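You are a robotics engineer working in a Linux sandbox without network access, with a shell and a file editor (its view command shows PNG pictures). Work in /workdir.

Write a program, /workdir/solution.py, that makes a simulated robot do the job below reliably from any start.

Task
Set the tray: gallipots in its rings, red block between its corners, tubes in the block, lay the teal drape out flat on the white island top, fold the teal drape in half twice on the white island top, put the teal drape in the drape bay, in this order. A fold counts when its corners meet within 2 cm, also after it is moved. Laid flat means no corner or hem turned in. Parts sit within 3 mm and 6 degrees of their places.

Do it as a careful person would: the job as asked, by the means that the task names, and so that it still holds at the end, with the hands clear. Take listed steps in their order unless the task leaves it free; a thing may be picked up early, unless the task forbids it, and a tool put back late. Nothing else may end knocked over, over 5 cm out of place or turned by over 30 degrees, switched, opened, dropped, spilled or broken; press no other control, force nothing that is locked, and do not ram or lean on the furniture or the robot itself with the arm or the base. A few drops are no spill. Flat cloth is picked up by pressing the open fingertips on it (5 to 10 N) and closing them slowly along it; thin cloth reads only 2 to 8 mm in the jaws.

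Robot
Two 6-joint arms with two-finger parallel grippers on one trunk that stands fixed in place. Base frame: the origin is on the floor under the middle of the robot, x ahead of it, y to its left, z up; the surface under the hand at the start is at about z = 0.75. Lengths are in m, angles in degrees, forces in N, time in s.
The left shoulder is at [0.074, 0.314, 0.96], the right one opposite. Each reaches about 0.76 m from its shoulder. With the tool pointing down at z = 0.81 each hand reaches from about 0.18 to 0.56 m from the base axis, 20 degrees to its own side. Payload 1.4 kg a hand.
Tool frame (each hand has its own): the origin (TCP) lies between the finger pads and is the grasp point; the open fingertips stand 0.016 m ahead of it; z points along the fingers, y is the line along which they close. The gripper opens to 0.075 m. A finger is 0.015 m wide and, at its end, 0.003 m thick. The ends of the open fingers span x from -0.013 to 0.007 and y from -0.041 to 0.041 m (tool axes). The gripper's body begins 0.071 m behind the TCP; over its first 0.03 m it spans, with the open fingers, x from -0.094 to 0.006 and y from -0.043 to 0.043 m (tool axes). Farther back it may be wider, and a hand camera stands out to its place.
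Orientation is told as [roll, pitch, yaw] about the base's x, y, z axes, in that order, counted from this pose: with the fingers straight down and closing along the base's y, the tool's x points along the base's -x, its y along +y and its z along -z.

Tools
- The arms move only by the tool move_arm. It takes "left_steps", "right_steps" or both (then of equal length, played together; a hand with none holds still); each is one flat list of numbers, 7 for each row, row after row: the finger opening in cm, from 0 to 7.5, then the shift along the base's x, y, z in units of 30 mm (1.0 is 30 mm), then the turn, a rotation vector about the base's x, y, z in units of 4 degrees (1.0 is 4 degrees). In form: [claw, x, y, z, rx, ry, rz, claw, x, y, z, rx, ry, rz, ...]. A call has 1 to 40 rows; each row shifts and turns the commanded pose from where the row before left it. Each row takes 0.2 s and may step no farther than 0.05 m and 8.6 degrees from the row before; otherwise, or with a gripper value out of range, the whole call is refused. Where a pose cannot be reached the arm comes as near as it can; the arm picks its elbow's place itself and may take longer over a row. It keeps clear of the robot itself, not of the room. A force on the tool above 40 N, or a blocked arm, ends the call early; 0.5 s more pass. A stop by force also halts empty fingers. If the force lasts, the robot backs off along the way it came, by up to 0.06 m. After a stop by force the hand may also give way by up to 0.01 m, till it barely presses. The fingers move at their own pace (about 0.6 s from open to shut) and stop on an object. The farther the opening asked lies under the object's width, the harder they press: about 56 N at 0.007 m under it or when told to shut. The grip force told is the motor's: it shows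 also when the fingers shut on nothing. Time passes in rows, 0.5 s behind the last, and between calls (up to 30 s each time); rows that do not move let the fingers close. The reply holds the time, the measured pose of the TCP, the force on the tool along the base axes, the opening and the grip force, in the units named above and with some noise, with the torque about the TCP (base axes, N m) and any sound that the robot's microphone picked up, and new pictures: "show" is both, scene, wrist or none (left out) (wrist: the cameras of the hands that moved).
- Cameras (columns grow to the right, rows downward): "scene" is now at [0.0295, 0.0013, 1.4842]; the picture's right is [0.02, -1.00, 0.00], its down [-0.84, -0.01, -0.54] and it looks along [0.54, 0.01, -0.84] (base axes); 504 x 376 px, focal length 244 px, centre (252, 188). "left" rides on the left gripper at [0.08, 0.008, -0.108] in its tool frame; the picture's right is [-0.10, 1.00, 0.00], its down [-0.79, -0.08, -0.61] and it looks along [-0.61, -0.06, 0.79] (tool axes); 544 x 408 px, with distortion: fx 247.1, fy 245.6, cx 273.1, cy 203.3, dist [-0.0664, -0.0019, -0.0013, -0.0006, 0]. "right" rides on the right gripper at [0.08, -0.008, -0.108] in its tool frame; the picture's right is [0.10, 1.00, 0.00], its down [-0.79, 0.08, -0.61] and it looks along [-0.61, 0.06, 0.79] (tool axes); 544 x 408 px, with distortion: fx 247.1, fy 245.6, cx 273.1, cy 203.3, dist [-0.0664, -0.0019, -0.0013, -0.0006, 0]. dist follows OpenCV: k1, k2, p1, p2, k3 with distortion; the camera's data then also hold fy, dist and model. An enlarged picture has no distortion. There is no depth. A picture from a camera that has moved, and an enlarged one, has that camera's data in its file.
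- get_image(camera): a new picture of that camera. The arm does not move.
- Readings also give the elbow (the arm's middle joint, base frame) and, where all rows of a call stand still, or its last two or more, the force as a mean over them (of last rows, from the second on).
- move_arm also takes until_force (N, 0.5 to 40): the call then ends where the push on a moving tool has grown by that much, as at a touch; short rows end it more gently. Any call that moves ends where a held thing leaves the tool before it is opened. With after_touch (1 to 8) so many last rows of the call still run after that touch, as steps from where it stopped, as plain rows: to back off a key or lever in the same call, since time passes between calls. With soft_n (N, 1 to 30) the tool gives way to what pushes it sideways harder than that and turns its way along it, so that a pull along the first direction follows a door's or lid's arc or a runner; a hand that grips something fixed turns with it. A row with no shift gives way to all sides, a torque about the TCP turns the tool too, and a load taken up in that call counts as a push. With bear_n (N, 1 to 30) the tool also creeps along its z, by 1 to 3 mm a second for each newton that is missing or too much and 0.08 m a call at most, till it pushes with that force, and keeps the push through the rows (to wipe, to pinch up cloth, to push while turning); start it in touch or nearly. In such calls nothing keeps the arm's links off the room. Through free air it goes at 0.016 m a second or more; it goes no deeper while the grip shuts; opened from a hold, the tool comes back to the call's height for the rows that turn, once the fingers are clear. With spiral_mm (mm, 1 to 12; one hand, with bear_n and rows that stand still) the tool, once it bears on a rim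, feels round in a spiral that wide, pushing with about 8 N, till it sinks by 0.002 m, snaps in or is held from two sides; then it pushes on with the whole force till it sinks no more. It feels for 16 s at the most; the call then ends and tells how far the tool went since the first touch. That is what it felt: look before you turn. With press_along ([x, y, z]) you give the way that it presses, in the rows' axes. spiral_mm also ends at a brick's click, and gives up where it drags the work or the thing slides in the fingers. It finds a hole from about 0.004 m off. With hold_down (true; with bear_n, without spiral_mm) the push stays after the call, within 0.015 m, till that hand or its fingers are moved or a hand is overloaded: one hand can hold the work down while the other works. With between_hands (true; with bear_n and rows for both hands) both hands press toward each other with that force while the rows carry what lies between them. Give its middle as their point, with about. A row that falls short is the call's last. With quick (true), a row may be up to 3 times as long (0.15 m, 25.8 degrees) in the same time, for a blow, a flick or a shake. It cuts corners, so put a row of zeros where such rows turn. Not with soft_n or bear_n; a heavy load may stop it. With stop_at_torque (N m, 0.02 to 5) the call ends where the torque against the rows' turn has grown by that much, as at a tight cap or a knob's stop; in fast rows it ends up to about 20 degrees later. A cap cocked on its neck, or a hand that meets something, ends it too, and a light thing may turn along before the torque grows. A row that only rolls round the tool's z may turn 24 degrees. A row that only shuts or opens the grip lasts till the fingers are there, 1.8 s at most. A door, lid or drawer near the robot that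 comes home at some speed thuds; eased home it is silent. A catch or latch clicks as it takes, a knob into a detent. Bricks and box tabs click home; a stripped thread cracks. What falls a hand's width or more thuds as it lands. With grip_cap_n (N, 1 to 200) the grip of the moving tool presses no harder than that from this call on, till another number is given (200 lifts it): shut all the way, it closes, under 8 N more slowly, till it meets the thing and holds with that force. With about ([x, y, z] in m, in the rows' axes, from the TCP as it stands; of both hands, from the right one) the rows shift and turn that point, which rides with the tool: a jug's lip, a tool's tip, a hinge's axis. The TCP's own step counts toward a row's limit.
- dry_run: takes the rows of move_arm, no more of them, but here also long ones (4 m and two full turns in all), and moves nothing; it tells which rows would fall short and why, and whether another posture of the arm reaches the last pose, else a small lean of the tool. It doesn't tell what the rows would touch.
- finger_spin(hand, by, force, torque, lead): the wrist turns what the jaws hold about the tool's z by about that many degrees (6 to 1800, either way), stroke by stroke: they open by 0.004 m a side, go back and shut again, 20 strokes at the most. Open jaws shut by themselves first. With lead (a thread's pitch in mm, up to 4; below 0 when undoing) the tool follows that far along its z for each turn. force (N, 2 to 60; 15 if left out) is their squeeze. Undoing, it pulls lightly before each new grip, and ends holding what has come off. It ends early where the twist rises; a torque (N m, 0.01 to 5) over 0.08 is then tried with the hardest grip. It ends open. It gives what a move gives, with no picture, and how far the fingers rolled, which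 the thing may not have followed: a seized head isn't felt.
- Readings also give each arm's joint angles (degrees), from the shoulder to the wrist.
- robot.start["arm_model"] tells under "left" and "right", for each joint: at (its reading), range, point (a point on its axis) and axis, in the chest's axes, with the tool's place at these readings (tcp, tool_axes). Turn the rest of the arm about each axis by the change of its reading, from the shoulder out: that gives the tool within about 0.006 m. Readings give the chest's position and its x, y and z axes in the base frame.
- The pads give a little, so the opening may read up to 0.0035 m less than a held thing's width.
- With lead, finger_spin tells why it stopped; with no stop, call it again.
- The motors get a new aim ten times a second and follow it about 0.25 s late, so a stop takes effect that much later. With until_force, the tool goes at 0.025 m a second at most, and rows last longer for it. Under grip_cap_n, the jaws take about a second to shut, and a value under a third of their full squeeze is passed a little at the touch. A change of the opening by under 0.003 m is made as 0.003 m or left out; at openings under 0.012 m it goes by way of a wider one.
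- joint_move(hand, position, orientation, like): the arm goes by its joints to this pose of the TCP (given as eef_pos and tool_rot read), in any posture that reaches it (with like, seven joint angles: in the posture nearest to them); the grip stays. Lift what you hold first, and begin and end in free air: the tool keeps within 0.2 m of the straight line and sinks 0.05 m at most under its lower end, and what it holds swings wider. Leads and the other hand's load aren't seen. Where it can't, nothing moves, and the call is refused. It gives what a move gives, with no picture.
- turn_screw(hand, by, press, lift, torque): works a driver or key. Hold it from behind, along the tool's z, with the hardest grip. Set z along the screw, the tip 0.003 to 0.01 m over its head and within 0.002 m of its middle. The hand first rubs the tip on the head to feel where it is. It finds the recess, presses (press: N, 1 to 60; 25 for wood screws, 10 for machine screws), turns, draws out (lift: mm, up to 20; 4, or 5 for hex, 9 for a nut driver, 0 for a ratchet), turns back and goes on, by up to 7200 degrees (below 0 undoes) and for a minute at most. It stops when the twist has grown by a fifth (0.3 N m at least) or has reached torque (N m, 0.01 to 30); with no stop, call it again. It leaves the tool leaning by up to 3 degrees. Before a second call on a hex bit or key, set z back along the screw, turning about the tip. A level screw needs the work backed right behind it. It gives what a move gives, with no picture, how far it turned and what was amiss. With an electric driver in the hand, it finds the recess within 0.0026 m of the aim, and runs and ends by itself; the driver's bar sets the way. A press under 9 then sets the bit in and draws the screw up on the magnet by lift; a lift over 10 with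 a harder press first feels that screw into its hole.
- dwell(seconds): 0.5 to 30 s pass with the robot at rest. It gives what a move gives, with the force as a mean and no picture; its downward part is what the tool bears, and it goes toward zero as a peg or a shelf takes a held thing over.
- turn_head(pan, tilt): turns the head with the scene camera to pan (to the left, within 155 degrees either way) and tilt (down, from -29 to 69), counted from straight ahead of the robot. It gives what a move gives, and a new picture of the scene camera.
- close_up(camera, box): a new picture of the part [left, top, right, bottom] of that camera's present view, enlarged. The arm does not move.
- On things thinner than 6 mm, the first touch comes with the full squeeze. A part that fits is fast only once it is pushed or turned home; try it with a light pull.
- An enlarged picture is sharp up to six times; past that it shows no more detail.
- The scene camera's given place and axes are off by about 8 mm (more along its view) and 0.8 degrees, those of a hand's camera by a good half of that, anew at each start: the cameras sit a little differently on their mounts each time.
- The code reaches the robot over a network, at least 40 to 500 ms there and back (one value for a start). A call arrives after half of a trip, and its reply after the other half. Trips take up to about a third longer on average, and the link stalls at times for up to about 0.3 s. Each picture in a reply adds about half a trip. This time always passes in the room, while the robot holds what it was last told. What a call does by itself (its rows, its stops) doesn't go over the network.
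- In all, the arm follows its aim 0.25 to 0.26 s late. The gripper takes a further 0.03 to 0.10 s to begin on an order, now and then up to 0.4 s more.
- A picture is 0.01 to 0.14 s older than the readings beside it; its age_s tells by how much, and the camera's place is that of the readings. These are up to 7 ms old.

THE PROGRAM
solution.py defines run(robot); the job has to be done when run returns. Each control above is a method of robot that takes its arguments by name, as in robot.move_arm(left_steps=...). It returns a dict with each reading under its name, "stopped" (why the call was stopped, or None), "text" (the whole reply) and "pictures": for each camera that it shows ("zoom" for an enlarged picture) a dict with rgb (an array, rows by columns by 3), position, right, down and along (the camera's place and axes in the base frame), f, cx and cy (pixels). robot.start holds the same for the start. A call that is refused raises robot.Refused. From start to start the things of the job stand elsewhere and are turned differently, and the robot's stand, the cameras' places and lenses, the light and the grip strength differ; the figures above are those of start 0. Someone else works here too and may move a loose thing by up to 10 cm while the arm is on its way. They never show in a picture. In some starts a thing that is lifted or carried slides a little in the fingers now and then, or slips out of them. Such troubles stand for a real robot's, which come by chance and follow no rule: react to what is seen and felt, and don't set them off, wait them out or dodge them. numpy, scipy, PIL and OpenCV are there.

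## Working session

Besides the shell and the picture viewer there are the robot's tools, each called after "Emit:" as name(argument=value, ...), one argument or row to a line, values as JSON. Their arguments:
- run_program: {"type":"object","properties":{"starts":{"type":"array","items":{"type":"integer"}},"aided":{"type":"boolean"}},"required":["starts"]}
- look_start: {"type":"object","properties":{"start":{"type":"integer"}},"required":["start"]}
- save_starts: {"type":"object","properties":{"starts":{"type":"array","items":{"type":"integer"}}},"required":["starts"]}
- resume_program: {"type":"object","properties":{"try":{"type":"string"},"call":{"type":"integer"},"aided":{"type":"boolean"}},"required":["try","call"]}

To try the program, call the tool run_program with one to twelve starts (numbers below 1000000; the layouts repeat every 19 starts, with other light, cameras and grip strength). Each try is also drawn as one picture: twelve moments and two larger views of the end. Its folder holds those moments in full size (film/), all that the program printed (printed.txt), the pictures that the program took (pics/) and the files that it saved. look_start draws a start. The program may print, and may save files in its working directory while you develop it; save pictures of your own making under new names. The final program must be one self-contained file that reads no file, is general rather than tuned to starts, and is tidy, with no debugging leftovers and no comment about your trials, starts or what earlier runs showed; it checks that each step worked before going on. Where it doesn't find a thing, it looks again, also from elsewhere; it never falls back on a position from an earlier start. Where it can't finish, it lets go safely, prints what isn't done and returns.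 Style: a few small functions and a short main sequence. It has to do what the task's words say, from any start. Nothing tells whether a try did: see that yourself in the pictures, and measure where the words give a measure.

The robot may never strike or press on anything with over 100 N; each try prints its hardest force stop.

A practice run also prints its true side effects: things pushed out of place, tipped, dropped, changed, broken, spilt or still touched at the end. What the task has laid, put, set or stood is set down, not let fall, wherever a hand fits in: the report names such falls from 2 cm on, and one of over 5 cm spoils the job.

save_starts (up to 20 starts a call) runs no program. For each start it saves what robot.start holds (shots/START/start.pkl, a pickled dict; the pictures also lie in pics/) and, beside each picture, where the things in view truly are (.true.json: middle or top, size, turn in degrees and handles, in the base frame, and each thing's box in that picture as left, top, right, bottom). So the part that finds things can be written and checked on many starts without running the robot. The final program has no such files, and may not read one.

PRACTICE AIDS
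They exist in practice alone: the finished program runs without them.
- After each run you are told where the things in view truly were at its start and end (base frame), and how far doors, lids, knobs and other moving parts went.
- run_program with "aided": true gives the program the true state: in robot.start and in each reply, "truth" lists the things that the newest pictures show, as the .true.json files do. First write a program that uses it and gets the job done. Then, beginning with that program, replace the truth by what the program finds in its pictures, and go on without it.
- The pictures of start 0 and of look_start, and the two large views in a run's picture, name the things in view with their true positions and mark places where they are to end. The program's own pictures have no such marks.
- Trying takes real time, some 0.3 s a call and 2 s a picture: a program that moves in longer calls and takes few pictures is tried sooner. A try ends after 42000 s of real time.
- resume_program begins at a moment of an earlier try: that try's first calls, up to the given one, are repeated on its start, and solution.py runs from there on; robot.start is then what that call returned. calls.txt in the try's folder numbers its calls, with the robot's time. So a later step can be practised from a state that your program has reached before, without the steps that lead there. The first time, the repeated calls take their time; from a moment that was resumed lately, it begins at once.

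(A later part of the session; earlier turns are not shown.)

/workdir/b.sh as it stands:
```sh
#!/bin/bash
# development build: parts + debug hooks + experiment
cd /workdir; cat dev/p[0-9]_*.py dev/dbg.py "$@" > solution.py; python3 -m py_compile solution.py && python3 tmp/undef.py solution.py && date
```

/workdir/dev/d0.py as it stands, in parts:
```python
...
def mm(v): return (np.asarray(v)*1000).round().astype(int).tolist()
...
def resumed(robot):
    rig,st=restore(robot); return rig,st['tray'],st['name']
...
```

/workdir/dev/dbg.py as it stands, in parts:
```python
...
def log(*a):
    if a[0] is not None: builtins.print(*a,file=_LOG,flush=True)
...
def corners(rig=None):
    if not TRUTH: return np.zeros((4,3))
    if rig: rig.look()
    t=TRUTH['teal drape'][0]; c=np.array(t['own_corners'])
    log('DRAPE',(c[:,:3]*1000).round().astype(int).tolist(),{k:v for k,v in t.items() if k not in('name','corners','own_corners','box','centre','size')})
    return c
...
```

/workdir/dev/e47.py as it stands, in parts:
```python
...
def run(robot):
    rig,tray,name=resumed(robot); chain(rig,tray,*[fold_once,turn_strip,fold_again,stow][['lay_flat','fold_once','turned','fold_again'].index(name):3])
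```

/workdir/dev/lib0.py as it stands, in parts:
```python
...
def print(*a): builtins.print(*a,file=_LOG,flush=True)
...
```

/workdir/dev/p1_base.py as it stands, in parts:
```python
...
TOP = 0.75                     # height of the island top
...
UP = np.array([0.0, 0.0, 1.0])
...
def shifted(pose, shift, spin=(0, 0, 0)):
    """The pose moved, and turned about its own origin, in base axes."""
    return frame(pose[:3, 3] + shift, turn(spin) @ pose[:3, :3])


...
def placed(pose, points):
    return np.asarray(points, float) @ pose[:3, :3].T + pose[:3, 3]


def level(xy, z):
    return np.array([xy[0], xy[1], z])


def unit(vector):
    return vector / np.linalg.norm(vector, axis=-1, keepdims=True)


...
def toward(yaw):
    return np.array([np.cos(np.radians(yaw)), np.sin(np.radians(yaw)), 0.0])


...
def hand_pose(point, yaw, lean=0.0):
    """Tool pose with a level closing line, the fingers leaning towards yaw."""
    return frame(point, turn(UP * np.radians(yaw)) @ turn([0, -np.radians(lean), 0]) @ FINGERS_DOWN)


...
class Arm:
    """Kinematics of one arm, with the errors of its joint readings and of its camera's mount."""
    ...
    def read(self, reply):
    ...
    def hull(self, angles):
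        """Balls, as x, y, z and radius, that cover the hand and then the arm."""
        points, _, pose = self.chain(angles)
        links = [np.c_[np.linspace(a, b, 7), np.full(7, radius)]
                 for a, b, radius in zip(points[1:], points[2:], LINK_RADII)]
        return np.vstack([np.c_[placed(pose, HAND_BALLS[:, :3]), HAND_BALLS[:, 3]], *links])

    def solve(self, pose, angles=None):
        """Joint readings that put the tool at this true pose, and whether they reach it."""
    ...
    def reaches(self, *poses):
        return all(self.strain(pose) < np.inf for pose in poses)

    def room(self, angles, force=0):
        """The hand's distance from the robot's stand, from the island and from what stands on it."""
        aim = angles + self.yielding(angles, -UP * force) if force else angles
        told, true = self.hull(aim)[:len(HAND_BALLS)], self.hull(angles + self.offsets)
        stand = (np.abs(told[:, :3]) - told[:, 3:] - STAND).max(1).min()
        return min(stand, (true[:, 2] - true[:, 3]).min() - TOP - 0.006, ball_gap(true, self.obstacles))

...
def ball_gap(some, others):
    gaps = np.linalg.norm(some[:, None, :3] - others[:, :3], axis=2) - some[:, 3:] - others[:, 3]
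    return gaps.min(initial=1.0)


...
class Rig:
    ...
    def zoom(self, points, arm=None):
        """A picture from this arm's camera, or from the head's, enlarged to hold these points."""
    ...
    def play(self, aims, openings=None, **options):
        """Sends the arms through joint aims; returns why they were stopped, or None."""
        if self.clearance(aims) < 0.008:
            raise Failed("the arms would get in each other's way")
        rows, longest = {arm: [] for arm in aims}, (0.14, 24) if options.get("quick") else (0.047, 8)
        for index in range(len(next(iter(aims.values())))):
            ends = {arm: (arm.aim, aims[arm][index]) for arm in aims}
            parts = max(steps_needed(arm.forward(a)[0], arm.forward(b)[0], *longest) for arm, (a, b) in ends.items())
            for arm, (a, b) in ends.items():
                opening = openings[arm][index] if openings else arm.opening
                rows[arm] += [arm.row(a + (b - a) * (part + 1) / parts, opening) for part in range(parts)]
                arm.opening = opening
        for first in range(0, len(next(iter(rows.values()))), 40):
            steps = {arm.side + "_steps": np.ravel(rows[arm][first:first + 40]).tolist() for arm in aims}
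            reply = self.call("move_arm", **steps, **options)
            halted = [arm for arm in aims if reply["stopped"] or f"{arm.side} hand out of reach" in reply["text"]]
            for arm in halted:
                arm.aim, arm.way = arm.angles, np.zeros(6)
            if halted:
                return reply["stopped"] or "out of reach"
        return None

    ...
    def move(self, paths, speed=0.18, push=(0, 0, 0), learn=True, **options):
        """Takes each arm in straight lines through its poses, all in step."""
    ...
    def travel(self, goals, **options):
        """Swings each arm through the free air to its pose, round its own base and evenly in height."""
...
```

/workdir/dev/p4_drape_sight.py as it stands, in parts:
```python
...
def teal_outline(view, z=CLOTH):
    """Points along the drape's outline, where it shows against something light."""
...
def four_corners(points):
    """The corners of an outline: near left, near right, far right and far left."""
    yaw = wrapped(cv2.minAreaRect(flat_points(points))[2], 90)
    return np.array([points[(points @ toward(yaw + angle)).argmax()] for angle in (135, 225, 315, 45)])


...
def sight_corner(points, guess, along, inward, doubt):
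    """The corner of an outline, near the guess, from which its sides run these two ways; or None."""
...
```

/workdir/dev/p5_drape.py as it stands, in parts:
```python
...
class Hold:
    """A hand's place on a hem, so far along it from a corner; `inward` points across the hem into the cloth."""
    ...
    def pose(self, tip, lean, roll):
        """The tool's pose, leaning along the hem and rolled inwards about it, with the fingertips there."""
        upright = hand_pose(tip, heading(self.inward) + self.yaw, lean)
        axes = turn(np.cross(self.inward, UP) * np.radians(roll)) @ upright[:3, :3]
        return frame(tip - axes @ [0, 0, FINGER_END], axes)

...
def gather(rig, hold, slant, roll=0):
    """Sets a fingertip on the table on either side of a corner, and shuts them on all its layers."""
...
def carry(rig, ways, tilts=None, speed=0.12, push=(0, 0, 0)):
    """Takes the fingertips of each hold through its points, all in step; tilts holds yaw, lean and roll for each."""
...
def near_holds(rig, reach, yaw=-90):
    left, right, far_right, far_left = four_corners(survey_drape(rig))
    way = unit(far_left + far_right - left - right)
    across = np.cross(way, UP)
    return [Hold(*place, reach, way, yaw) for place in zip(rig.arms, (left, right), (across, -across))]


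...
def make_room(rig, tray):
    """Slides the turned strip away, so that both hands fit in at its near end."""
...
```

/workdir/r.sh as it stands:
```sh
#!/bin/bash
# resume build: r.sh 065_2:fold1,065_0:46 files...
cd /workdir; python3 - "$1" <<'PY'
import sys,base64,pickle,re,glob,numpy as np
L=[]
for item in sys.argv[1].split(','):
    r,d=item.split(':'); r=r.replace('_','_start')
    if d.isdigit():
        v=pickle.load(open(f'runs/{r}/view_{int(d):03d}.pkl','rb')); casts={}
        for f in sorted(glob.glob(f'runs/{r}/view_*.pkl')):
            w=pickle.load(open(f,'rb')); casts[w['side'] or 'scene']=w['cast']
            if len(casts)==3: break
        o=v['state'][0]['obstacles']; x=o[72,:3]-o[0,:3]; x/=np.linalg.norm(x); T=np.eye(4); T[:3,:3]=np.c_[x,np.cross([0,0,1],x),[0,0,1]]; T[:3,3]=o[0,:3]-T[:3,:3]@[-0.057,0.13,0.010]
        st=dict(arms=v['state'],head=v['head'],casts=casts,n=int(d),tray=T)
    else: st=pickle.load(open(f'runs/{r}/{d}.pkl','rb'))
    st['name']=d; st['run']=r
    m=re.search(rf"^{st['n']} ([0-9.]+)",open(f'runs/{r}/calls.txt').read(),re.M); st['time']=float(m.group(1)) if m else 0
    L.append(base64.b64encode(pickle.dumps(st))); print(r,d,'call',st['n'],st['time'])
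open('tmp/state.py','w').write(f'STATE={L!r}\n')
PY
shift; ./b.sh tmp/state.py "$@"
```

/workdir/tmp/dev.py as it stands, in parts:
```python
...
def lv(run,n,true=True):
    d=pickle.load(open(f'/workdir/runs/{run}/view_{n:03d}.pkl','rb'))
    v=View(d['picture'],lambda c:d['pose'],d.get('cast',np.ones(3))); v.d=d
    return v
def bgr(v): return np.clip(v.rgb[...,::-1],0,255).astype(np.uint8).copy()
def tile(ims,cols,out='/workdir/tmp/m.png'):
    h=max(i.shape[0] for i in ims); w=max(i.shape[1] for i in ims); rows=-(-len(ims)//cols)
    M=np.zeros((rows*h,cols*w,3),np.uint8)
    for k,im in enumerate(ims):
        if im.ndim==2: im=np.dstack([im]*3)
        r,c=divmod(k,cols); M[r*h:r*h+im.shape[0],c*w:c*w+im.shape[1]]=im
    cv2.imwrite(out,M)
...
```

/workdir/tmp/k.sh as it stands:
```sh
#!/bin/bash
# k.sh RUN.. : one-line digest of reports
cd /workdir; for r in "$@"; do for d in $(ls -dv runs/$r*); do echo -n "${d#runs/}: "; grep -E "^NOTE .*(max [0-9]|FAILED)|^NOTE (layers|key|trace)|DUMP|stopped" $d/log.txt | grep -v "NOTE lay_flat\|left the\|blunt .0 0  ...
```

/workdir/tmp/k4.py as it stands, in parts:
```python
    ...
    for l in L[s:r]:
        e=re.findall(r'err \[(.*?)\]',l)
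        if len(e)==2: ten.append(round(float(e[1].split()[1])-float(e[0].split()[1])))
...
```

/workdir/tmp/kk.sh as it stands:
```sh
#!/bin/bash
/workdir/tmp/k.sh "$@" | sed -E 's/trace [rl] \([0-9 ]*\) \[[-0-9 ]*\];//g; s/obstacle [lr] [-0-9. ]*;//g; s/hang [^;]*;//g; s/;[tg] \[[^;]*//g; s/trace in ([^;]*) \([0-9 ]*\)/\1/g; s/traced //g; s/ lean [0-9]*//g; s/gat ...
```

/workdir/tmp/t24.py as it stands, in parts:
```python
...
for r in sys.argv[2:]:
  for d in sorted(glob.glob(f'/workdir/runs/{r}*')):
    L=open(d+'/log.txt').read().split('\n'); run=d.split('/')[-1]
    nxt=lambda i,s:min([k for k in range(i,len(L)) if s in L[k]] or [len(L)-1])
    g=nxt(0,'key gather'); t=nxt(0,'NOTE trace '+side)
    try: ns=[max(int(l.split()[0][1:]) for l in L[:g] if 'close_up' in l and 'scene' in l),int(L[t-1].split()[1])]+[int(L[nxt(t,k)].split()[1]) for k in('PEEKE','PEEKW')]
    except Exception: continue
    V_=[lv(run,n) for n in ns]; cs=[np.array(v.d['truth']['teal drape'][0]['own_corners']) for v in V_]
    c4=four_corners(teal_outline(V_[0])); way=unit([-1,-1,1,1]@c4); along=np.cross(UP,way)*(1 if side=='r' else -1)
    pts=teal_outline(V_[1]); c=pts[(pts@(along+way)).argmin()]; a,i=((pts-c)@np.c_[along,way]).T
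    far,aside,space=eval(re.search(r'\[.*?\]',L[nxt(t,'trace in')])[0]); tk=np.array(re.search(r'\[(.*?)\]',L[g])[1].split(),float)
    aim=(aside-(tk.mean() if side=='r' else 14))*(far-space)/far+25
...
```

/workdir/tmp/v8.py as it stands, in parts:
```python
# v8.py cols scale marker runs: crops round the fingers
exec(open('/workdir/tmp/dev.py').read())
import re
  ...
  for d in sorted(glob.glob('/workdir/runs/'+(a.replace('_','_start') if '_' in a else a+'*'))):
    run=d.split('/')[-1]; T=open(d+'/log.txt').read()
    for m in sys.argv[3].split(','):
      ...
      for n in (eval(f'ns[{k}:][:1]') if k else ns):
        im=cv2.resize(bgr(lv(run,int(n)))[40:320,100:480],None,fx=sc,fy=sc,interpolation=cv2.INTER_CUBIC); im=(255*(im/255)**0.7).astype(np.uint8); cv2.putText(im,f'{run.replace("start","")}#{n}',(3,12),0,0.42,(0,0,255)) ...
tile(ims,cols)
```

View /workdir/tmp/m.png

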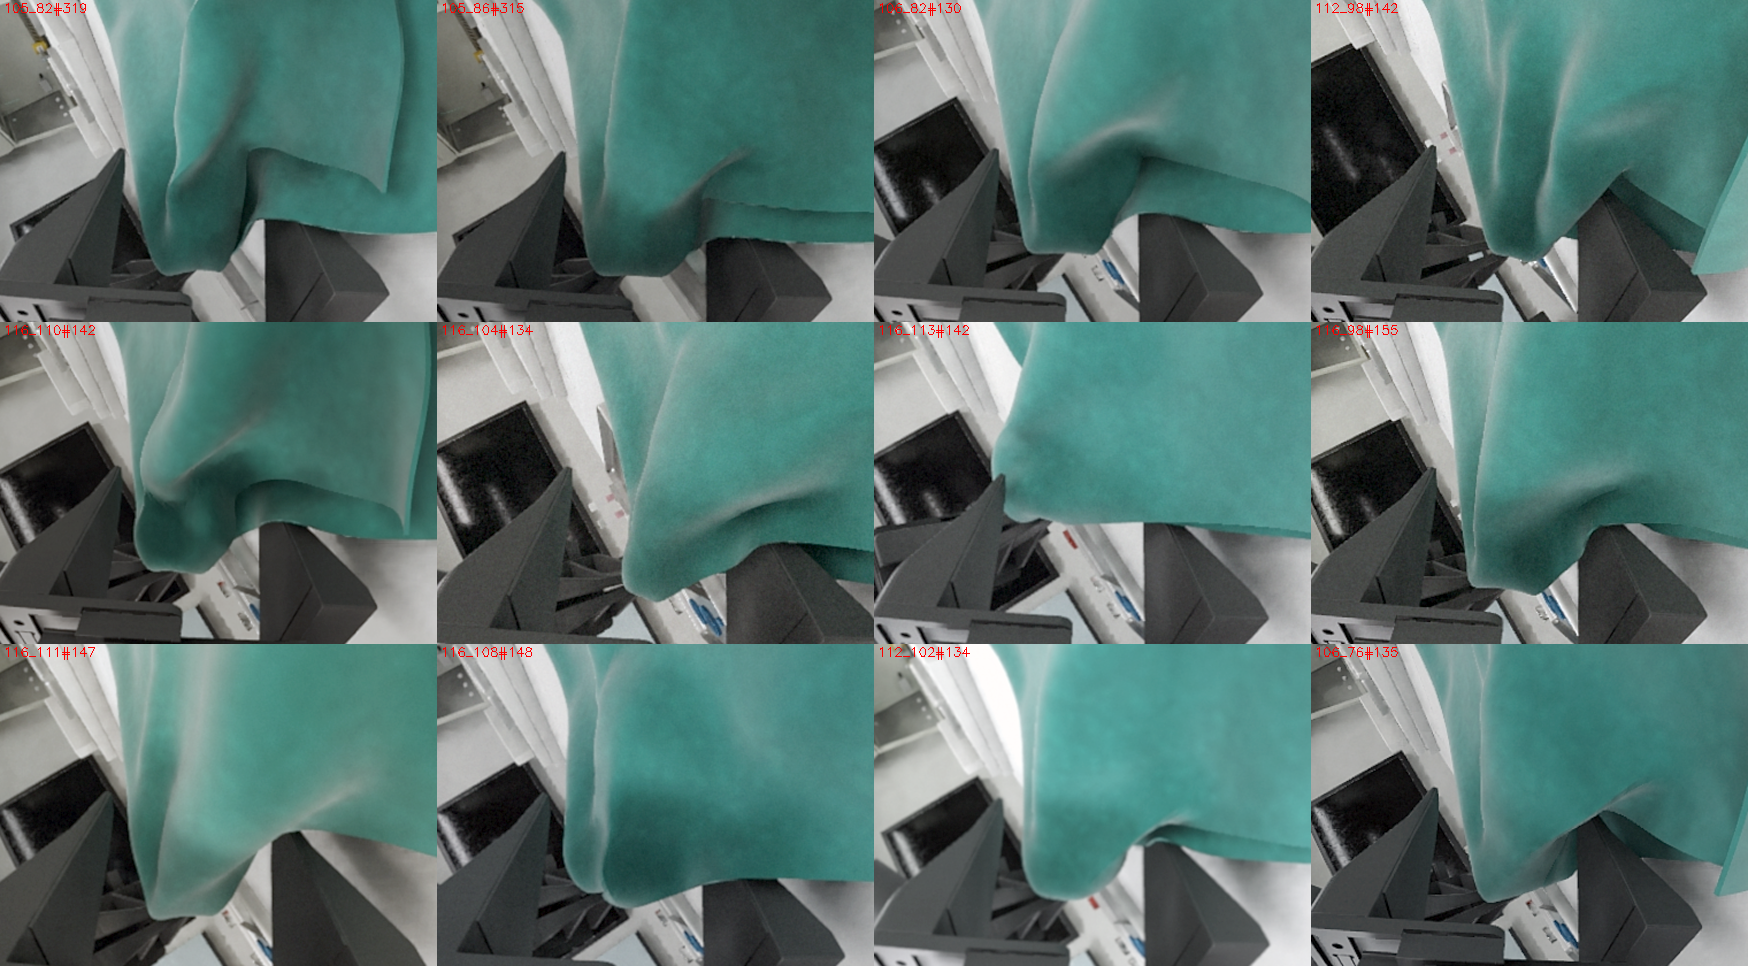

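```bash
cd /workdir && cat > tmp/t25.py <<'EOF'
# heights at the entry
exec(open('/workdir/tmp/dev.py').read())
import re
f=lambda v:','.join(str(int(round(x*1000))) for x in v)
side=sys.argv[1]; rows=[]
for r in sys.argv[2:]:
  for d in sorted(glob.glob(f'/workdir/runs/{r}*')):
    L=open(d+'/log.txt').read().split('\n'); run=d.split('/')[-1]
    nxt=lambda i,s:min([k for k in range(i,len(L)) if s in L[k]] or [len(L)-1])
    g=nxt(0,'key gather'); t=nxt(0,'NOTE trace '+side)
    try: ns=[int(L[t-1].split()[1]),int(L[nxt(t,'PEEKE')].split()[1])]
    except Exception: continue
    V_=[lv(run,n) for n in ns]; cs=[np.array(v.d['truth']['teal drape'][0]['own_corners']) for v in V_]
    k=nxt(t,'trace in'); ms=[l for l in L[k:nxt(t,'PEEKE')] if 'move_arm' in l]
    errs=[np.array(re.search(r'err \[(.*?)\]',l)[1].split(),float).round().astype(int) for l in ms]
    A=V_[1].d['arms']; me,ho=(A[1],A[0]) if side=='r' else A
    tip=placed(me,[0,np.copysign(0.0405,-me[2,1]),0.016]); ht=placed(ho,[0,0,0.016])
    dB,dC=(np.linalg.norm((cs[1][j]-cs[0][j])[:2]) for j in(1,2))
    rows.append((max(dB,dC),' '.join(map(str,[run.replace('start',''),'G',L[g].split()[4][4:],L[k][14:].replace(' ',''),'errz',errs[0][2],errs[-1][2],'tip z',f([tip[2]-TOP]),'holder-tip',f(ht-level(tip,TOP)),'Lz',ho[:3,2].round(2),'dB,dC',f([dB,dC])]))))
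for r in sorted(rows): print(r[1])
EOF
python3 tmp/t25.py r 105 106 112 116 123 124
```

```text
112_104 G 2 [181,32,40](42,54) errz -1 0 tip z 8 holder-tip -14,37,53 Lz [-0.05 -0.81 -0.58] dB,dC 1,1
112_94 G 22 [183,45,40](42,54) errz 1 1 tip z 9 holder-tip -7,39,56 Lz [-0.11 -0.81 -0.58] dB,dC 1,2
116_106 G 22 [176,39,40](42,54) errz 0 1 tip z 9 holder-tip -9,43,55 Lz [-0.14 -0.8  -0.58] dB,dC 2,2
116_107 G 32 [162,41,40](42,54) errz -2 2 tip z 10 holder-tip -7,40,59 Lz [-0.13 -0.81 -0.57] dB,dC 1,2
112_100 G 24 [163,47,40](42,54) errz -2 -3 tip z 5 holder-tip -3,38,56 Lz [-0.15 -0.8  -0.58] dB,dC 2,3
112_96 G 22 [181,49,40](42,54) errz -1 0 tip z 8 holder-tip -7,37,56 Lz [-0.08 -0.82 -0.57] dB,dC 3,3
116_112 G 24 [170,41,40](42,54) errz -2 -2 tip z 6 holder-tip -6,40,54 Lz [-0.14 -0.8  -0.58] dB,dC 3,2
116_82 G 28 [174,43,40](42,54) errz 0 -1 tip z 7 holder-tip -7,42,52 Lz [-0.15 -0.8  -0.59] dB,dC 3,2
124_110 G 22 [161,41,40](42,54) errz 7 4 tip z 12 holder-tip -9,47,51 Lz [-0.17 -0.79 -0.59] dB,dC 1,3
105_87 G 19 [169,37,40](36,54) errz 0 0 tip z 6 holder-tip -3,42,54 Lz [-0.08 -0.74 -0.67] dB,dC 3,4
105_76 G 26 [180,37,40](36,54) errz -2 -2 tip z 4 holder-tip 5,40,55 Lz [-0.09 -0.73 -0.67] dB,dC 3,5
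105_85 G 23 [168,43,40](36,54) errz 4 4 tip z 10 holder-tip -11,44,54 Lz [-0.06 -0.74 -0.67] dB,dC 4,5
112_95 G 27 [168,52,40](42,54) errz -6 1 tip z 10 holder-tip 3,38,55 Lz [-0.23 -0.78 -0.59] dB,dC 6,3
112_103 G 26 [158,41,40](42,54) errz 1 1 tip z 9 holder-tip -8,41,53 Lz [-0.14 -0.8  -0.58] dB,dC 5,6
105_83 G 22 [172,39,40](36,54) errz -1 -1 tip z 5 holder-tip -7,46,51 Lz [-0.11 -0.73 -0.68] dB,dC 4,7
106_91 G 24 [174,30,40](42,54) errz -4 -1 tip z 10 holder-tip -15,39,56 Lz [-0.16 -0.8  -0.58] dB,dC 6,7
106_85 G 32 [164,36,40](42,54) errz 1 -2 tip z 9 holder-tip -11,40,53 Lz [-0.19 -0.8  -0.58] dB,dC 4,8
112_101 G 4 [168,41,40](42,54) errz -1 2 tip z 10 holder-tip -6,41,55 Lz [-0.19 -0.79 -0.58] dB,dC 8,6
105_78 G 25 [167,39,40](36,54) errz 3 3 tip z 9 holder-tip -19,46,53 Lz [ 0.01 -0.73 -0.68] dB,dC 6,9
106_90 G 24 [174,32,40](42,54) errz 0 -2 tip z 9 holder-tip -16,40,53 Lz [-0.14 -0.81 -0.58] dB,dC 7,9
112_105 G 27 [178,49,40](42,54) errz -1 -1 tip z 7 holder-tip -1,45,56 Lz [-0.15 -0.8  -0.58] dB,dC 9,8
112_97 G 33 [164,42,46](42,54) errz -2 0 tip z 8 holder-tip -2,48,48 Lz [-0.14 -0.8  -0.59] dB,dC 7,9
106_93 G 2 [169,37,40](42,54) errz 3 1 tip z 12 holder-tip -15,39,56 Lz [-0.13 -0.81 -0.57] dB,dC 6,10
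105_84 G 31 [161,33,40](36,54) errz -3 2 tip z 8 holder-tip -9,48,53 Lz [-0.12 -0.72 -0.68] dB,dC 8,10
105_77 G 32 [152,39,40](36,54) errz 3 3 tip z 9 holder-tip -2,44,54 Lz [-0.14 -0.72 -0.68] dB,dC 7,10
105_79 G 24 [166,62,40](36,54) errz 3 3 tip z 8 holder-tip 11,38,56 Lz [-0.11 -0.73 -0.67] dB,dC 11,9
105_80 G 22 [170,37,46](36,54) errz 2 2 tip z 8 holder-tip -7,52,46 Lz [-0.19 -0.71 -0.68] dB,dC 9,11
106_88 G 26 [161,34,40](42,54) errz 0 -1 tip z 10 holder-tip -16,39,54 Lz [-0.12 -0.81 -0.58] dB,dC 7,11
106_89 G 22 [166,34,40](42,54) errz 2 0 tip z 12 holder-tip -19,39,52 Lz [-0.05 -0.81 -0.58] dB,dC 10,12
116_109 G 24 [174,47,40](42,54) errz -3 -2 tip z 6 holder-tip -5,42,59 Lz [-0.13 -0.81 -0.58] dB,dC 11,12
105_81 G 26 [161,49,40](36,54) errz 1 1 tip z 7 holder-tip 0,42,53 Lz [-0.08 -0.74 -0.67] dB,dC 10,13
106_86 G 23 [176,31,40](42,54) errz 3 1 tip z 12 holder-tip -19,39,53 Lz [-0.08 -0.81 -0.58] dB,dC 10,15
106_84 G 23 [171,28,40](42,54) errz 2 1 tip z 12 holder-tip -18,44,55 Lz [-0.17 -0.8  -0.58] dB,dC 14,17
116_104 G 2 [173,43,40](42,54) errz 4 5 tip z 12 holder-tip -16,46,57 Lz [-0.11 -0.81 -0.58] dB,dC 18,2
116_111 G 32 [162,53,40](42,54) errz 2 -1 tip z 7 holder-tip -2,45,52 Lz [-0.14 -0.79 -0.6 ] dB,dC 17,19
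116_108 G 29 [152,51,40](42,54) errz 0 -2 tip z 7 holder-tip 8,46,53 Lz [-0.17 -0.8  -0.58] dB,dC 19,19
106_76 G 22 [173,39,46](42,54) errz 3 -5 tip z 6 holder-tip -10,51,51 Lz [-0.17 -0.79 -0.58] dB,dC 20,10
106_79 G 35 [160,44,40](42,54) errz 5 3 tip z 14 holder-tip -12,41,50 Lz [-0.12 -0.8  -0.58] dB,dC 20,22
112_102 G 26 [169,43,40](42,54) errz -2 0 tip z 8 holder-tip 1,47,53 Lz [-0.23 -0.78 -0.59] dB,dC 23,12
123_104 G 2 [175,46,40](42,54) errz 8 7 tip z 14 holder-tip -19,48,57 Lz [-0.11 -0.8  -0.59] dB,dC 23,21
116_113 G 38 [158,47,40](42,54) errz 5 0 tip z 8 holder-tip 26,47,50 Lz [-0.09 -0.79 -0.61] dB,dC 23,23
116_98 G 32 [160,59,40](42,54) errz 2 3 tip z 10 holder-tip -7,39,58 Lz [-0.11 -0.81 -0.57] dB,dC 25,24
105_86 G 23 [176,39,40](36,54) errz -2 -2 tip z 4 holder-tip -1,43,63 Lz [-0.18 -0.72 -0.67] dB,dC 30,7
106_82 G 25 [161,40,40](42,54) errz 0 -1 tip z 10 holder-tip -12,41,55 Lz [-0.16 -0.8  -0.57] dB,dC 35,8
112_98 G 32 [167,53,40](42,54) errz 4 1 tip z 9 holder-tip -17,37,52 Lz [ 0.02 -0.82 -0.58] dB,dC 35,0
116_110 G 25 [168,45,40](42,54) errz 0 1 tip z 9 holder-tip -4,40,60 Lz [-0.17 -0.8  -0.58] dB,dC 46,15
116_100 G 32 [145,50,40](36,54) errz -4 -3 tip z 5 holder-tip 3,42,58 Lz [-0.13 -0.81 -0.58] dB,dC 48,21
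105_82 G 25 [173,37,40](36,54) errz -4 2 tip z 8 holder-tip -9,45,63 Lz [-0.15 -0.72 -0.68] dB,dC 67,10
```

```bash
cd /workdir && cat > dev/e49.py <<'EOF'
P['play']=0.04
@guarded
def run(robot):
    rig,tray,name=resumed(robot); make_room(rig,tray)
    left,right=near_holds(rig,0.012,-45); right.yaw=90
    gather(rig,left,30)
    spot=level(right.corner,TOP)+right.along*0.11
    eye=hand_pose(spot-right.along*0.045-right.inward*0.045+UP*0.045,15,54)
    for k,(h,i,a,yaw,lean,roll) in enumerate([(20,2,1,-55,42,0),(32,5,2,-72,48,0),(42,9,3,-90,54,-12),(42,9,3,-115,54,-12),(42,9,-10,-90,54,-12),(42,30,-5,-90,54,-12),(55,15,5,-90,54,-12),(55,35,-5,-90,54,-12),(68,23,7,-90,54,-12)]):
        carry(rig,{left:[left.start+np.array([h,i,a])/1000@[UP,left.inward,left.along]]},[(yaw,lean,roll)],0.08)
        if k==1: rig.travel({rig.right:shifted(eye,UP*0.06)}); rig.move({rig.right:[eye]})
        if k: log('PEEKE',rig.zoom(spot+np.outer([-0.11,0.11],right.along)+UP*0.03,rig.right).n); c=corners(); log('NOTE key',mm(c[1]-c[2]),mm(c[2]-right.corner),mm(left.tip-left.start))
EOF
./r.sh 116_100:turned,116_110:turned,116_104:turned,116_111:turned,116_82:turned,116_98:turned,116_113:turned,116_108:turned dev/d0.py dev/e49.py >/dev/null
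```

```text
(no output)
```

Emit:
resume_program(
  try="116_start104",
  call=103,
  aided=true,
)

```text
start 104: the program ran to its end; ended at 260 s after 42 calls; force stops 0; side effects: et drape is still touched; picture: runs/125_start104/film.png
truly, at the start (base frame, m): steel gallipot middle [0.295, 0.306, 0.765], turned -78.0 degrees; steel gallipot middle [0.361, 0.283, 0.765], turned -91.0 degrees; red tube block middle [0.435, 0.279, 0.764], turned -99.0 degrees; flushing tube middle [0.529, 0.255, 0.794], turned -75.0 degrees; flushing tube middle [0.571, 0.266, 0.794], turned -75.0 degrees; teal drape middle [0.462, -0.344, 0.756], its own corners [[0.314, -0.248, 0.751], [0.423, -0.584, 0.751], [0.583, -0.43, 0.751], [0.482, -0.108, 0.751]], 48% lying open; white island top top [0.475, -0.265, 0.75], turned -90.0 degrees; drape bay top [0.486, 0.08, 0.754], turned -90.0 degrees; transfer tray middle [0.428, 0.08, 0.76], turned -90.0 degrees; island labels drawer middle [0.36, 0.015, 0.617], slid to 0.0 (shut 0.0, open 0.361); white tube stand middle [0.55, 0.261, 0.763], turned -75.0 degrees
truly, at the end (base frame, m): red tube block middle [0.435, 0.279, 0.764], turned -99.0 degrees; flushing tube middle [0.529, 0.255, 0.794], turned -75.0 degrees; flushing tube middle [0.571, 0.266, 0.794], turned -75.0 degrees; teal drape middle [0.566, -0.236, 0.761], its own corners [[0.741, -0.322, 0.769], [0.39, -0.299, 0.762], [0.391, -0.314, 0.751], [0.746, -0.326, 0.751]], 44% lying open; white island top top [0.475, -0.265, 0.75], turned -90.0 degrees; drape bay top [0.486, 0.08, 0.754], turned -90.0 degrees; transfer tray middle [0.428, 0.08, 0.76], turned -90.0 degrees; island labels drawer middle [0.36, 0.015, 0.617], slid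 to 0.0 (shut 0.0, open 0.361); island denuding drawer middle [0.36, -0.595, 0.617], slid to 0.0 (shut 0.0, open 0.361); island fourth cable flap middle [0.808, -0.112, 0.742], turned to -0.0 degrees (shut 0.0, open 95.0); white tube stand middle [0.55, 0.261, 0.763], turned -75.0 degrees
truly, parts that move: island labels drawer slides from 0 (shut) to 361 (open) mm: 0 at the start, 0 to 0 on the way, 0 at the end; island denuding drawer slides from 0 (shut) to 361 (open) mm: 0 at the start, 0 to 0 on the way, 0 at the end; island fourth cable flap turns from 0 (shut) to 95 (open) degrees: -0 at the start, -0 to -0 on the way, -0 at the end; island third cable flap turns from 0 (shut) to 95 (open) degrees: -0 at the start, -0 to -0 on the way, -0 at the end
```

Emit:
resume_program(
  try="116_start111",
  call=109,
  aided=true,
)

```text
start 111: the program ran to its end; ended at 267 s after 46 calls; force stops 0; side effects: et drape is still touched; picture: runs/126_start111/film.png
truly, at the start (base frame, m): steel gallipot middle [0.262, 0.363, 0.765], turned -61.0 degrees; steel gallipot middle [0.371, 0.385, 0.765], turned -90.0 degrees; red tube block middle [0.444, 0.384, 0.764], turned -98.0 degrees; flushing tube middle [0.533, 0.353, 0.794], turned -83.0 degrees; flushing tube middle [0.577, 0.358, 0.794], turned -83.0 degrees; teal drape middle [0.407, -0.274, 0.756], its own corners [[0.333, -0.114, 0.751], [0.246, -0.456, 0.751], [0.464, -0.411, 0.751], [0.549, -0.084, 0.751]], 48% lying open; white island top top [0.475, -0.165, 0.75], turned -90.0 degrees; drape bay top [0.486, 0.18, 0.754], turned -90.0 degrees; transfer tray middle [0.428, 0.18, 0.76], turned -90.0 degrees; island labels drawer middle [0.36, 0.115, 0.617], slid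 to 0.0 (shut 0.0, open 0.361)
truly, at the end (base frame, m): steel gallipot middle [0.371, 0.385, 0.765], turned -90.0 degrees; red tube block middle [0.444, 0.384, 0.764], turned -98.0 degrees; flushing tube middle [0.533, 0.353, 0.794], turned -83.0 degrees; flushing tube middle [0.577, 0.358, 0.794], turned -83.0 degrees; teal drape middle [0.579, -0.204, 0.762], its own corners [[0.749, -0.301, 0.771], [0.399, -0.26, 0.763], [0.393, -0.255, 0.751], [0.745, -0.311, 0.751]], 43% lying open; white island top top [0.475, -0.165, 0.75], turned -90.0 degrees; drape bay top [0.486, 0.18, 0.754], turned -90.0 degrees; transfer tray middle [0.428, 0.18, 0.76], turned -90.0 degrees; island labels drawer middle [0.36, 0.115, 0.617], slid to 0.0 (shut 0.0, open 0.361); island denuding drawer middle [0.36, -0.495, 0.617], slid to 0.0 (shut 0.0, open 0.361); island fourth cable flap middle [0.808, -0.013, 0.742], turned to -0.0 degrees (shut 0.0, open 95.0)
truly, parts that move: island labels drawer slides from 0 (shut) to 361 (open) mm: 0 at the start, 0 to 0 on the way, 0 at the end; island denuding drawer slides from 0 (shut) to 361 (open) mm: 0 at the start, 0 to 0 on the way, 0 at the end; yellow carry incubator lid turns from 0 (shut) to 95 (open) degrees: -0 at the start, -0 to -0 on the way, -0 at the end; yellow carry incubator power switch turns from -11 (shut) to 11 (open) degrees: -11 at the start, -11 to -11 on the way, -11 at the end; island fourth cable flap turns from 0 (shut) to 95 (open) degrees: -0 at the start, -0 to -0 on the way, -0 at the end; island third cable flap turns from 0 (shut) to 95 (open) degrees: -0 at the start, -0 to -0 on the way, -0 at the end
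```

```bash
cd /workdir && tmp/kk.sh 125; tmp/kk.sh 126; cat > tmp/v9.py <<'EOF'
# v9.py cols scale marker runs: front views, upright
exec(open('/workdir/tmp/dev.py').read())
import re
ims=[]; cols,sc=int(sys.argv[1]),float(sys.argv[2])
for a in sys.argv[4:]:
  for d in sorted(glob.glob('/workdir/runs/'+(a.replace('_','_start') if '_' in a else a+'*'))):
    run=d.split('/')[-1]; T=open(d+'/log.txt').read()
    for n in re.findall(sys.argv[3]+r' (\d+)',T):
        im=cv2.resize(bgr(lv(run,int(n)))[::-1,::-1][70:340],None,fx=sc,fy=sc,interpolation=cv2.INTER_AREA); im=(255*(im/255)**0.7).astype(np.uint8); cv2.putText(im,f'{run.replace("start","")}#{n}',(3,12),0,0.42,(0,0,255)); ims.append(im)
tile(ims,cols)
EOF
python3 tmp/v9.py 4 0.88 PEEKE 125 126
```

```text
125_104: G 24 [13. 12.];[1 6 12,-19 14 -1,7 1 28];[-1 6 11,-25 19 -1,9 -1 44];[0 6 11,-33 28 -1,8 -1 42];[-1 10 12,-33 28 -1,8 9 43];[-1 10 11,-33 33 -1,29 5 44];[-1 12 12,-33 31 -1,15 -5 53];[-1 14 10,-32 38 -1,36 3 59];[-1 15 11,-32 36 -1,22 -7 66];
126_111: G 32 [15. 11.];[8 -8 13,-13 16 -1,4 -1 30];[7 -6 13,-15 21 -1,11 -3 44];[7 -6 14,-30 37 -1,11 -4 43];[7 -4 14,-32 36 -1,10 6 45];[7 -5 13,-31 40 0,29 2 42];[7 -4 14,-32 36 -1,14 -7 53];[6 -6 11,-30 46 1,34 1 57];[6 -5 12,-31 42 -1,22 -10 66];
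```

View /workdir/tmp/m.png

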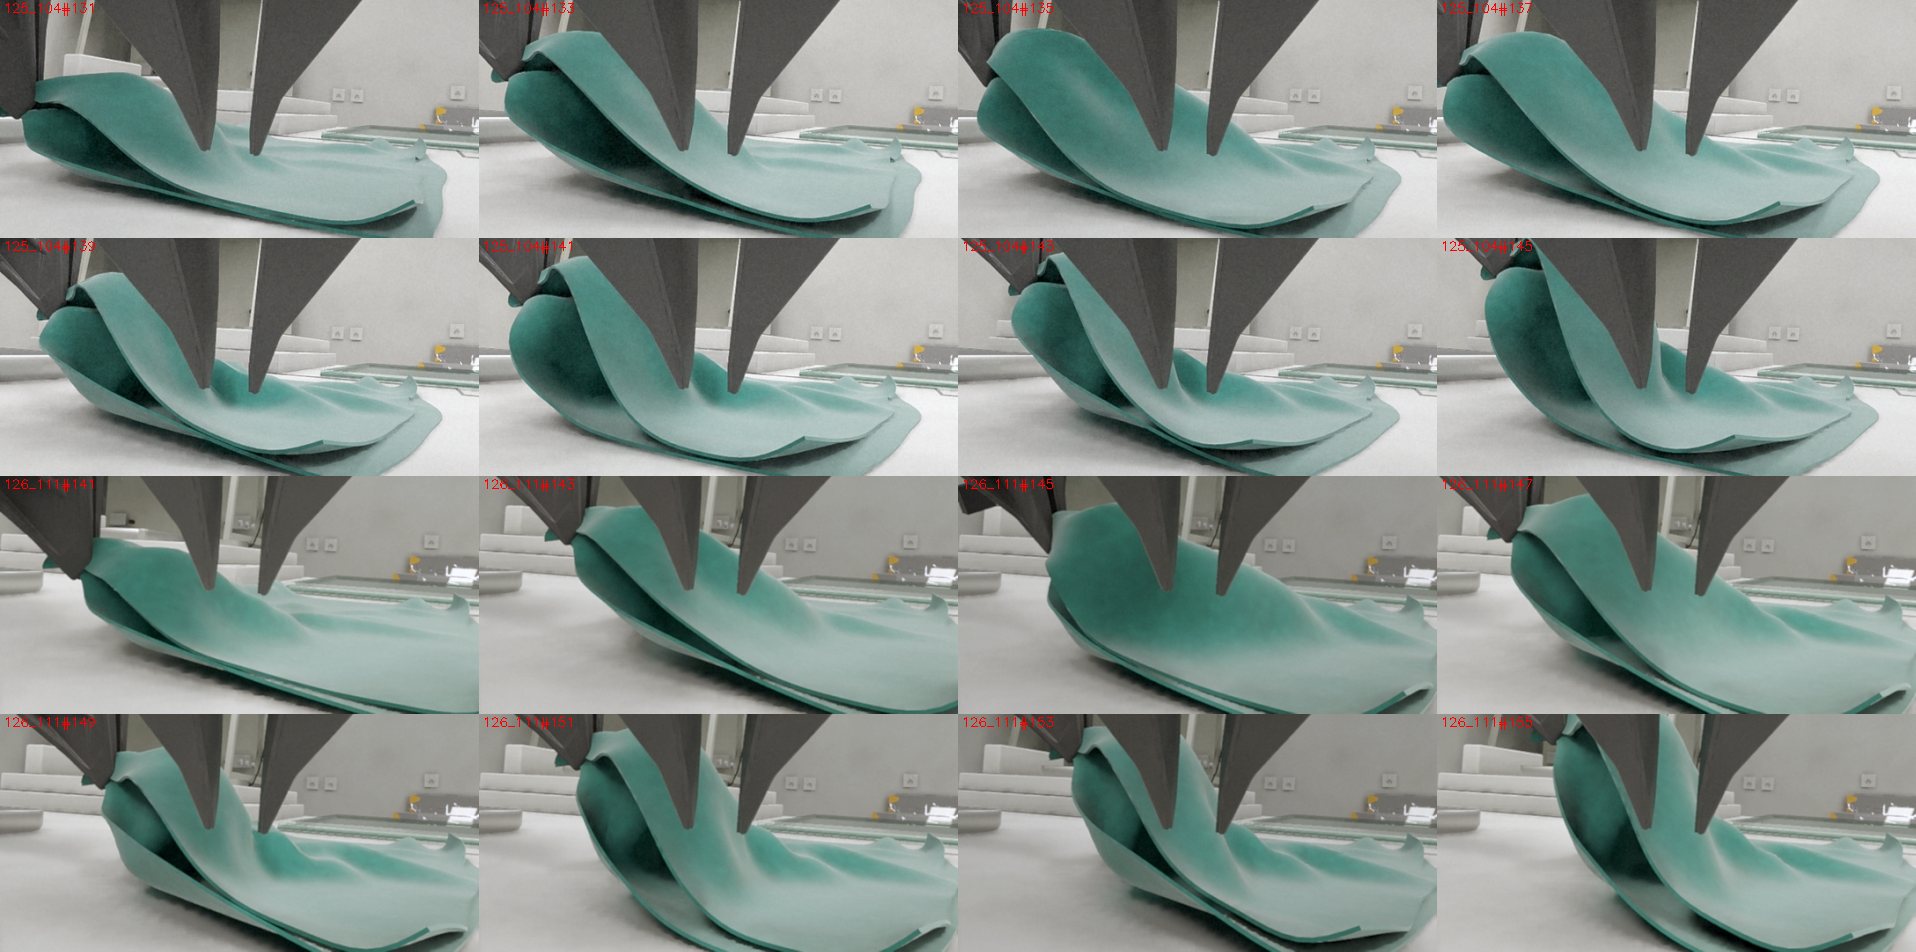

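```bash
cd /workdir; cat > tmp/t26.py <<'EOF'
exec(open('/workdir/tmp/dev.py').read())
import re
for run in ('116_start104','116_start111','116_start100','116_start106'):
    T=open(f'/workdir/runs/{run}/log.txt').read(); v=lv(run,int(re.findall(r'PEEKE (\d+)',T)[0])); A=[]
    for d in v.d['state']:
        a=Arm.__new__(Arm); a.__dict__.update(d); A.append(a)
    L,R=A; ht=placed(L.pose,[0,0,0.016]); other=L.hull(L.solve(shifted(L.pose,-UP*0.01))[0]+L.offsets)
    h=Hold(R,level(ht,TOP),toward(90),0,toward(0)); print(run,ht)
    for yaw in (90,78,66):
        h.yaw=yaw; out=[]
        for lean in (24,36,48):
            for roll in (42,48,54,60):
                p=h.pose(np.zeros(3),lean,roll); s=np.copysign(0.0405,-p[2,1]); lo,up=placed(p,[[0,s,0.016],[0,-s,0.016]])
                ps=[shifted(p,level(ht,TOP)+[dx,-0.018,0.008]-lo) for dx in(-0.05,0.0)]
                q,ok=R.solve(ps[1]); 
                if R.reaches(*ps): out.append(f"{lean},{roll}: up{((up-lo)*1000).round().astype(int).tolist()} gap{ball_gap(R.hull(q+R.offsets),other)*1000:.0f} room{R.room(q)*1000:.0f}")
        print(' ',yaw,' | '.join(out))
EOF
python3 tmp/t26.py
```

```text
116_start104 [ 0.4379 -0.1656  0.807 ]
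  90 24,42: up[60, 0, 54] gap-8 room55 | 24,48: up[54, 0, 60] gap1 room50 | 24,54: up[48, 0, 66] gap11 room42 | 36,42: up[60, 0, 54] gap-0 room43 | 36,48: up[54, 0, 60] gap9 room42 | 36,54: up[48, 0, 66] gap21 room37 | 48,42: up[60, 0, 54] gap17 room21 | 48,48: up[54, 0, 60] gap24 room22 | 48,54: up[48, 0, 66] gap34 room23
  78 24,42: up[59, -17, 53] gap-8 room45 | 24,48: up[53, -17, 59] gap0 room40 | 24,54: up[47, -17, 64] gap11 room35 | 36,42: up[59, -17, 53] gap9 room23 | 36,48: up[53, -17, 59] gap17 room20
  66 24,42: up[55, -33, 50] gap1 room27 | 24,48: up[50, -33, 55] gap6 room20 | 36,42: up[55, -33, 50] gap22 room3
116_start111 [ 0.4652 -0.1288  0.8018]
  90 24,42: up[60, 0, 54] gap-13 room55 | 24,48: up[54, 0, 60] gap-5 room50 | 24,54: up[48, 0, 66] gap6 room42 | 24,60: up[41, 0, 70] gap19 room33 | 36,42: up[60, 0, 54] gap-8 room43 | 36,48: up[54, 0, 60] gap0 room42 | 36,54: up[48, 0, 66] gap11 room37 | 48,42: up[60, 0, 54] gap12 room21 | 48,48: up[54, 0, 60] gap17 room22 | 48,54: up[48, 0, 66] gap26 room23
  78 24,42: up[59, -17, 53] gap-14 room45 | 24,48: up[53, -17, 59] gap-9 room40 | 24,54: up[47, -17, 64] gap1 room35 | 36,42: up[59, -17, 53] gap3 room23 | 36,48: up[53, -17, 59] gap9 room20
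  66 24,42: up[55, -33, 50] gap-3 room27 | 24,48: up[50, -33, 55] gap-1 room20 | 36,42: up[55, -33, 50] gap18 room3
116_start100 [ 0.4627 -0.1265  0.8075]
  90 24,42: up[60, 0, 54] gap-8 room55 | 24,48: up[54, 0, 60] gap2 room50 | 24,54: up[48, 0, 66] gap12 room42 | 24,60: up[41, 0, 70] gap23 room33 | 36,42: up[60, 0, 54] gap1 room43 | 36,48: up[54, 0, 60] gap10 room42 | 36,54: up[48, 0, 66] gap22 room37 | 48,42: up[60, 0, 54] gap18 room21 | 48,48: up[54, 0, 60] gap25 room22 | 48,54: up[48, 0, 66] gap35 room23
  78 24,42: up[59, -17, 53] gap-7 room45 | 24,48: up[53, -17, 59] gap1 room40 | 24,54: up[47, -17, 64] gap12 room35 | 36,42: up[59, -17, 53] gap10 room23 | 36,48: up[53, -17, 59] gap17 room20
  66 24,42: up[55, -33, 50] gap2 room27 | 24,48: up[50, -33, 55] gap7 room20 | 36,42: up[55, -33, 50] gap23 room3
116_start106 [ 0.4445 -0.1152  0.8053]
  90 24,42: up[60, 0, 54] gap-7 room55 | 24,48: up[54, 0, 60] gap3 room50 | 24,54: up[48, 0, 66] gap13 room42 | 24,60: up[41, 0, 70] gap24 room33 | 36,42: up[60, 0, 54] gap-1 room43 | 36,48: up[54, 0, 60] gap9 room42 | 36,54: up[48, 0, 66] gap21 room37 | 48,42: up[60, 0, 54] gap17 room21 | 48,48: up[54, 0, 60] gap24 room22 | 48,54: up[48, 0, 66] gap34 room23
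  78 24,42: up[59, -17, 53] gap-9 room45 | 24,48: up[53, -17, 59] gap-1 room40 | 24,54: up[47, -17, 64] gap11 room35 | 36,42: up[59, -17, 53] gap8 room23 | 36,48: up[53, -17, 59] gap16 room20
  66 24,42: up[55, -33, 50] gap0 room27 | 24,48: up[50, -33, 55] gap6 room20 | 36,42: up[55, -33, 50] gap22 room3
```

```bash
cd /workdir && cat > tmp/t27.py <<'EOF'
# frames of L (at the gather) and R (at its corner) against the head's
exec(open('/workdir/tmp/dev.py').read())
import re
rows=[]
for r in sys.argv[1:]:
  for d in sorted(glob.glob(f'/workdir/runs/{r}*')):
    L=open(d+'/log.txt').read().split('\n'); run=d.split('/')[-1]
    nxt=lambda i,s:min([k for k in range(i,len(L)) if s in L[k]] or [len(L)-1]); num=lambda l:int(l.split()[0][1:])
    g=nxt(0,'key gather'); t=nxt(0,'NOTE trace r')
    if t==len(L)-1: continue
    h0=lv(run,max(num(l) for l in L[:g] if 'close_up' in l and 'scene' in l)); c4=four_corners(teal_outline(h0)); way=unit([-1,-1,1,1]@c4); al=np.cross(UP,way)
    h1=lv(run,int(L[t-1].split()[1])); p=teal_outline(h1); cR=p[(p@(al+way)).argmin()]
    vR=lv(run,num(L[nxt(t,'get_image')])); sR=sight_corner(teal_outline(vR),cR,al,way,0.05)
    tk=np.array(re.search(r'\[(.*?)\]',L[g])[1].split(),float)/1000
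    m=[l for l in L[:g] if 'move_arm' in l][-1]; pt=np.array(re.search(r'at \[(.*?)\]',m)[1].split(),float)+0.008*unit(way-al)
    sL=pt-tk@[way,-al]
    if sR is None: print(run,'none'); continue
    rows.append(np.r_[(sL-c4[0])[:2],(sR-cR)[:2]]*1000)
rows=np.array(rows); D=rows[:,:2]-rows[:,2:]
print(rows.mean(0).round(1),rows.std(0).round(1),D.mean(0).round(1),D.std(0).round(1)); print(D[:,1].round().astype(int)); print(D[:,0].round().astype(int))
EOF
python3 tmp/t27.py 105 106 112 116
```

```text
[-0.3 -4.7 -9.7 -8.4] [3.6 2.6 4.4 3.2] [9.4 3.7] [6.3 3.9]
[  7 -13   6   5   1   3   1   5   2   7   7  -1   6   2   3   3   2   6   2   6   2   8  10   7   0   1   5   5   8   6   8   5   7   2   4   1   7  -1  -3  -4   6   6   7   6   7   4   1]
[14 16  3 20 12 13  1  9  1  8 12 12 17 23  2  6  8 16  3 19 14 10 19  5  8 -2  7  3  9 11  8 10  9  5 15  6  7 10  0 16 12  2 15  0  2  0 22]
```

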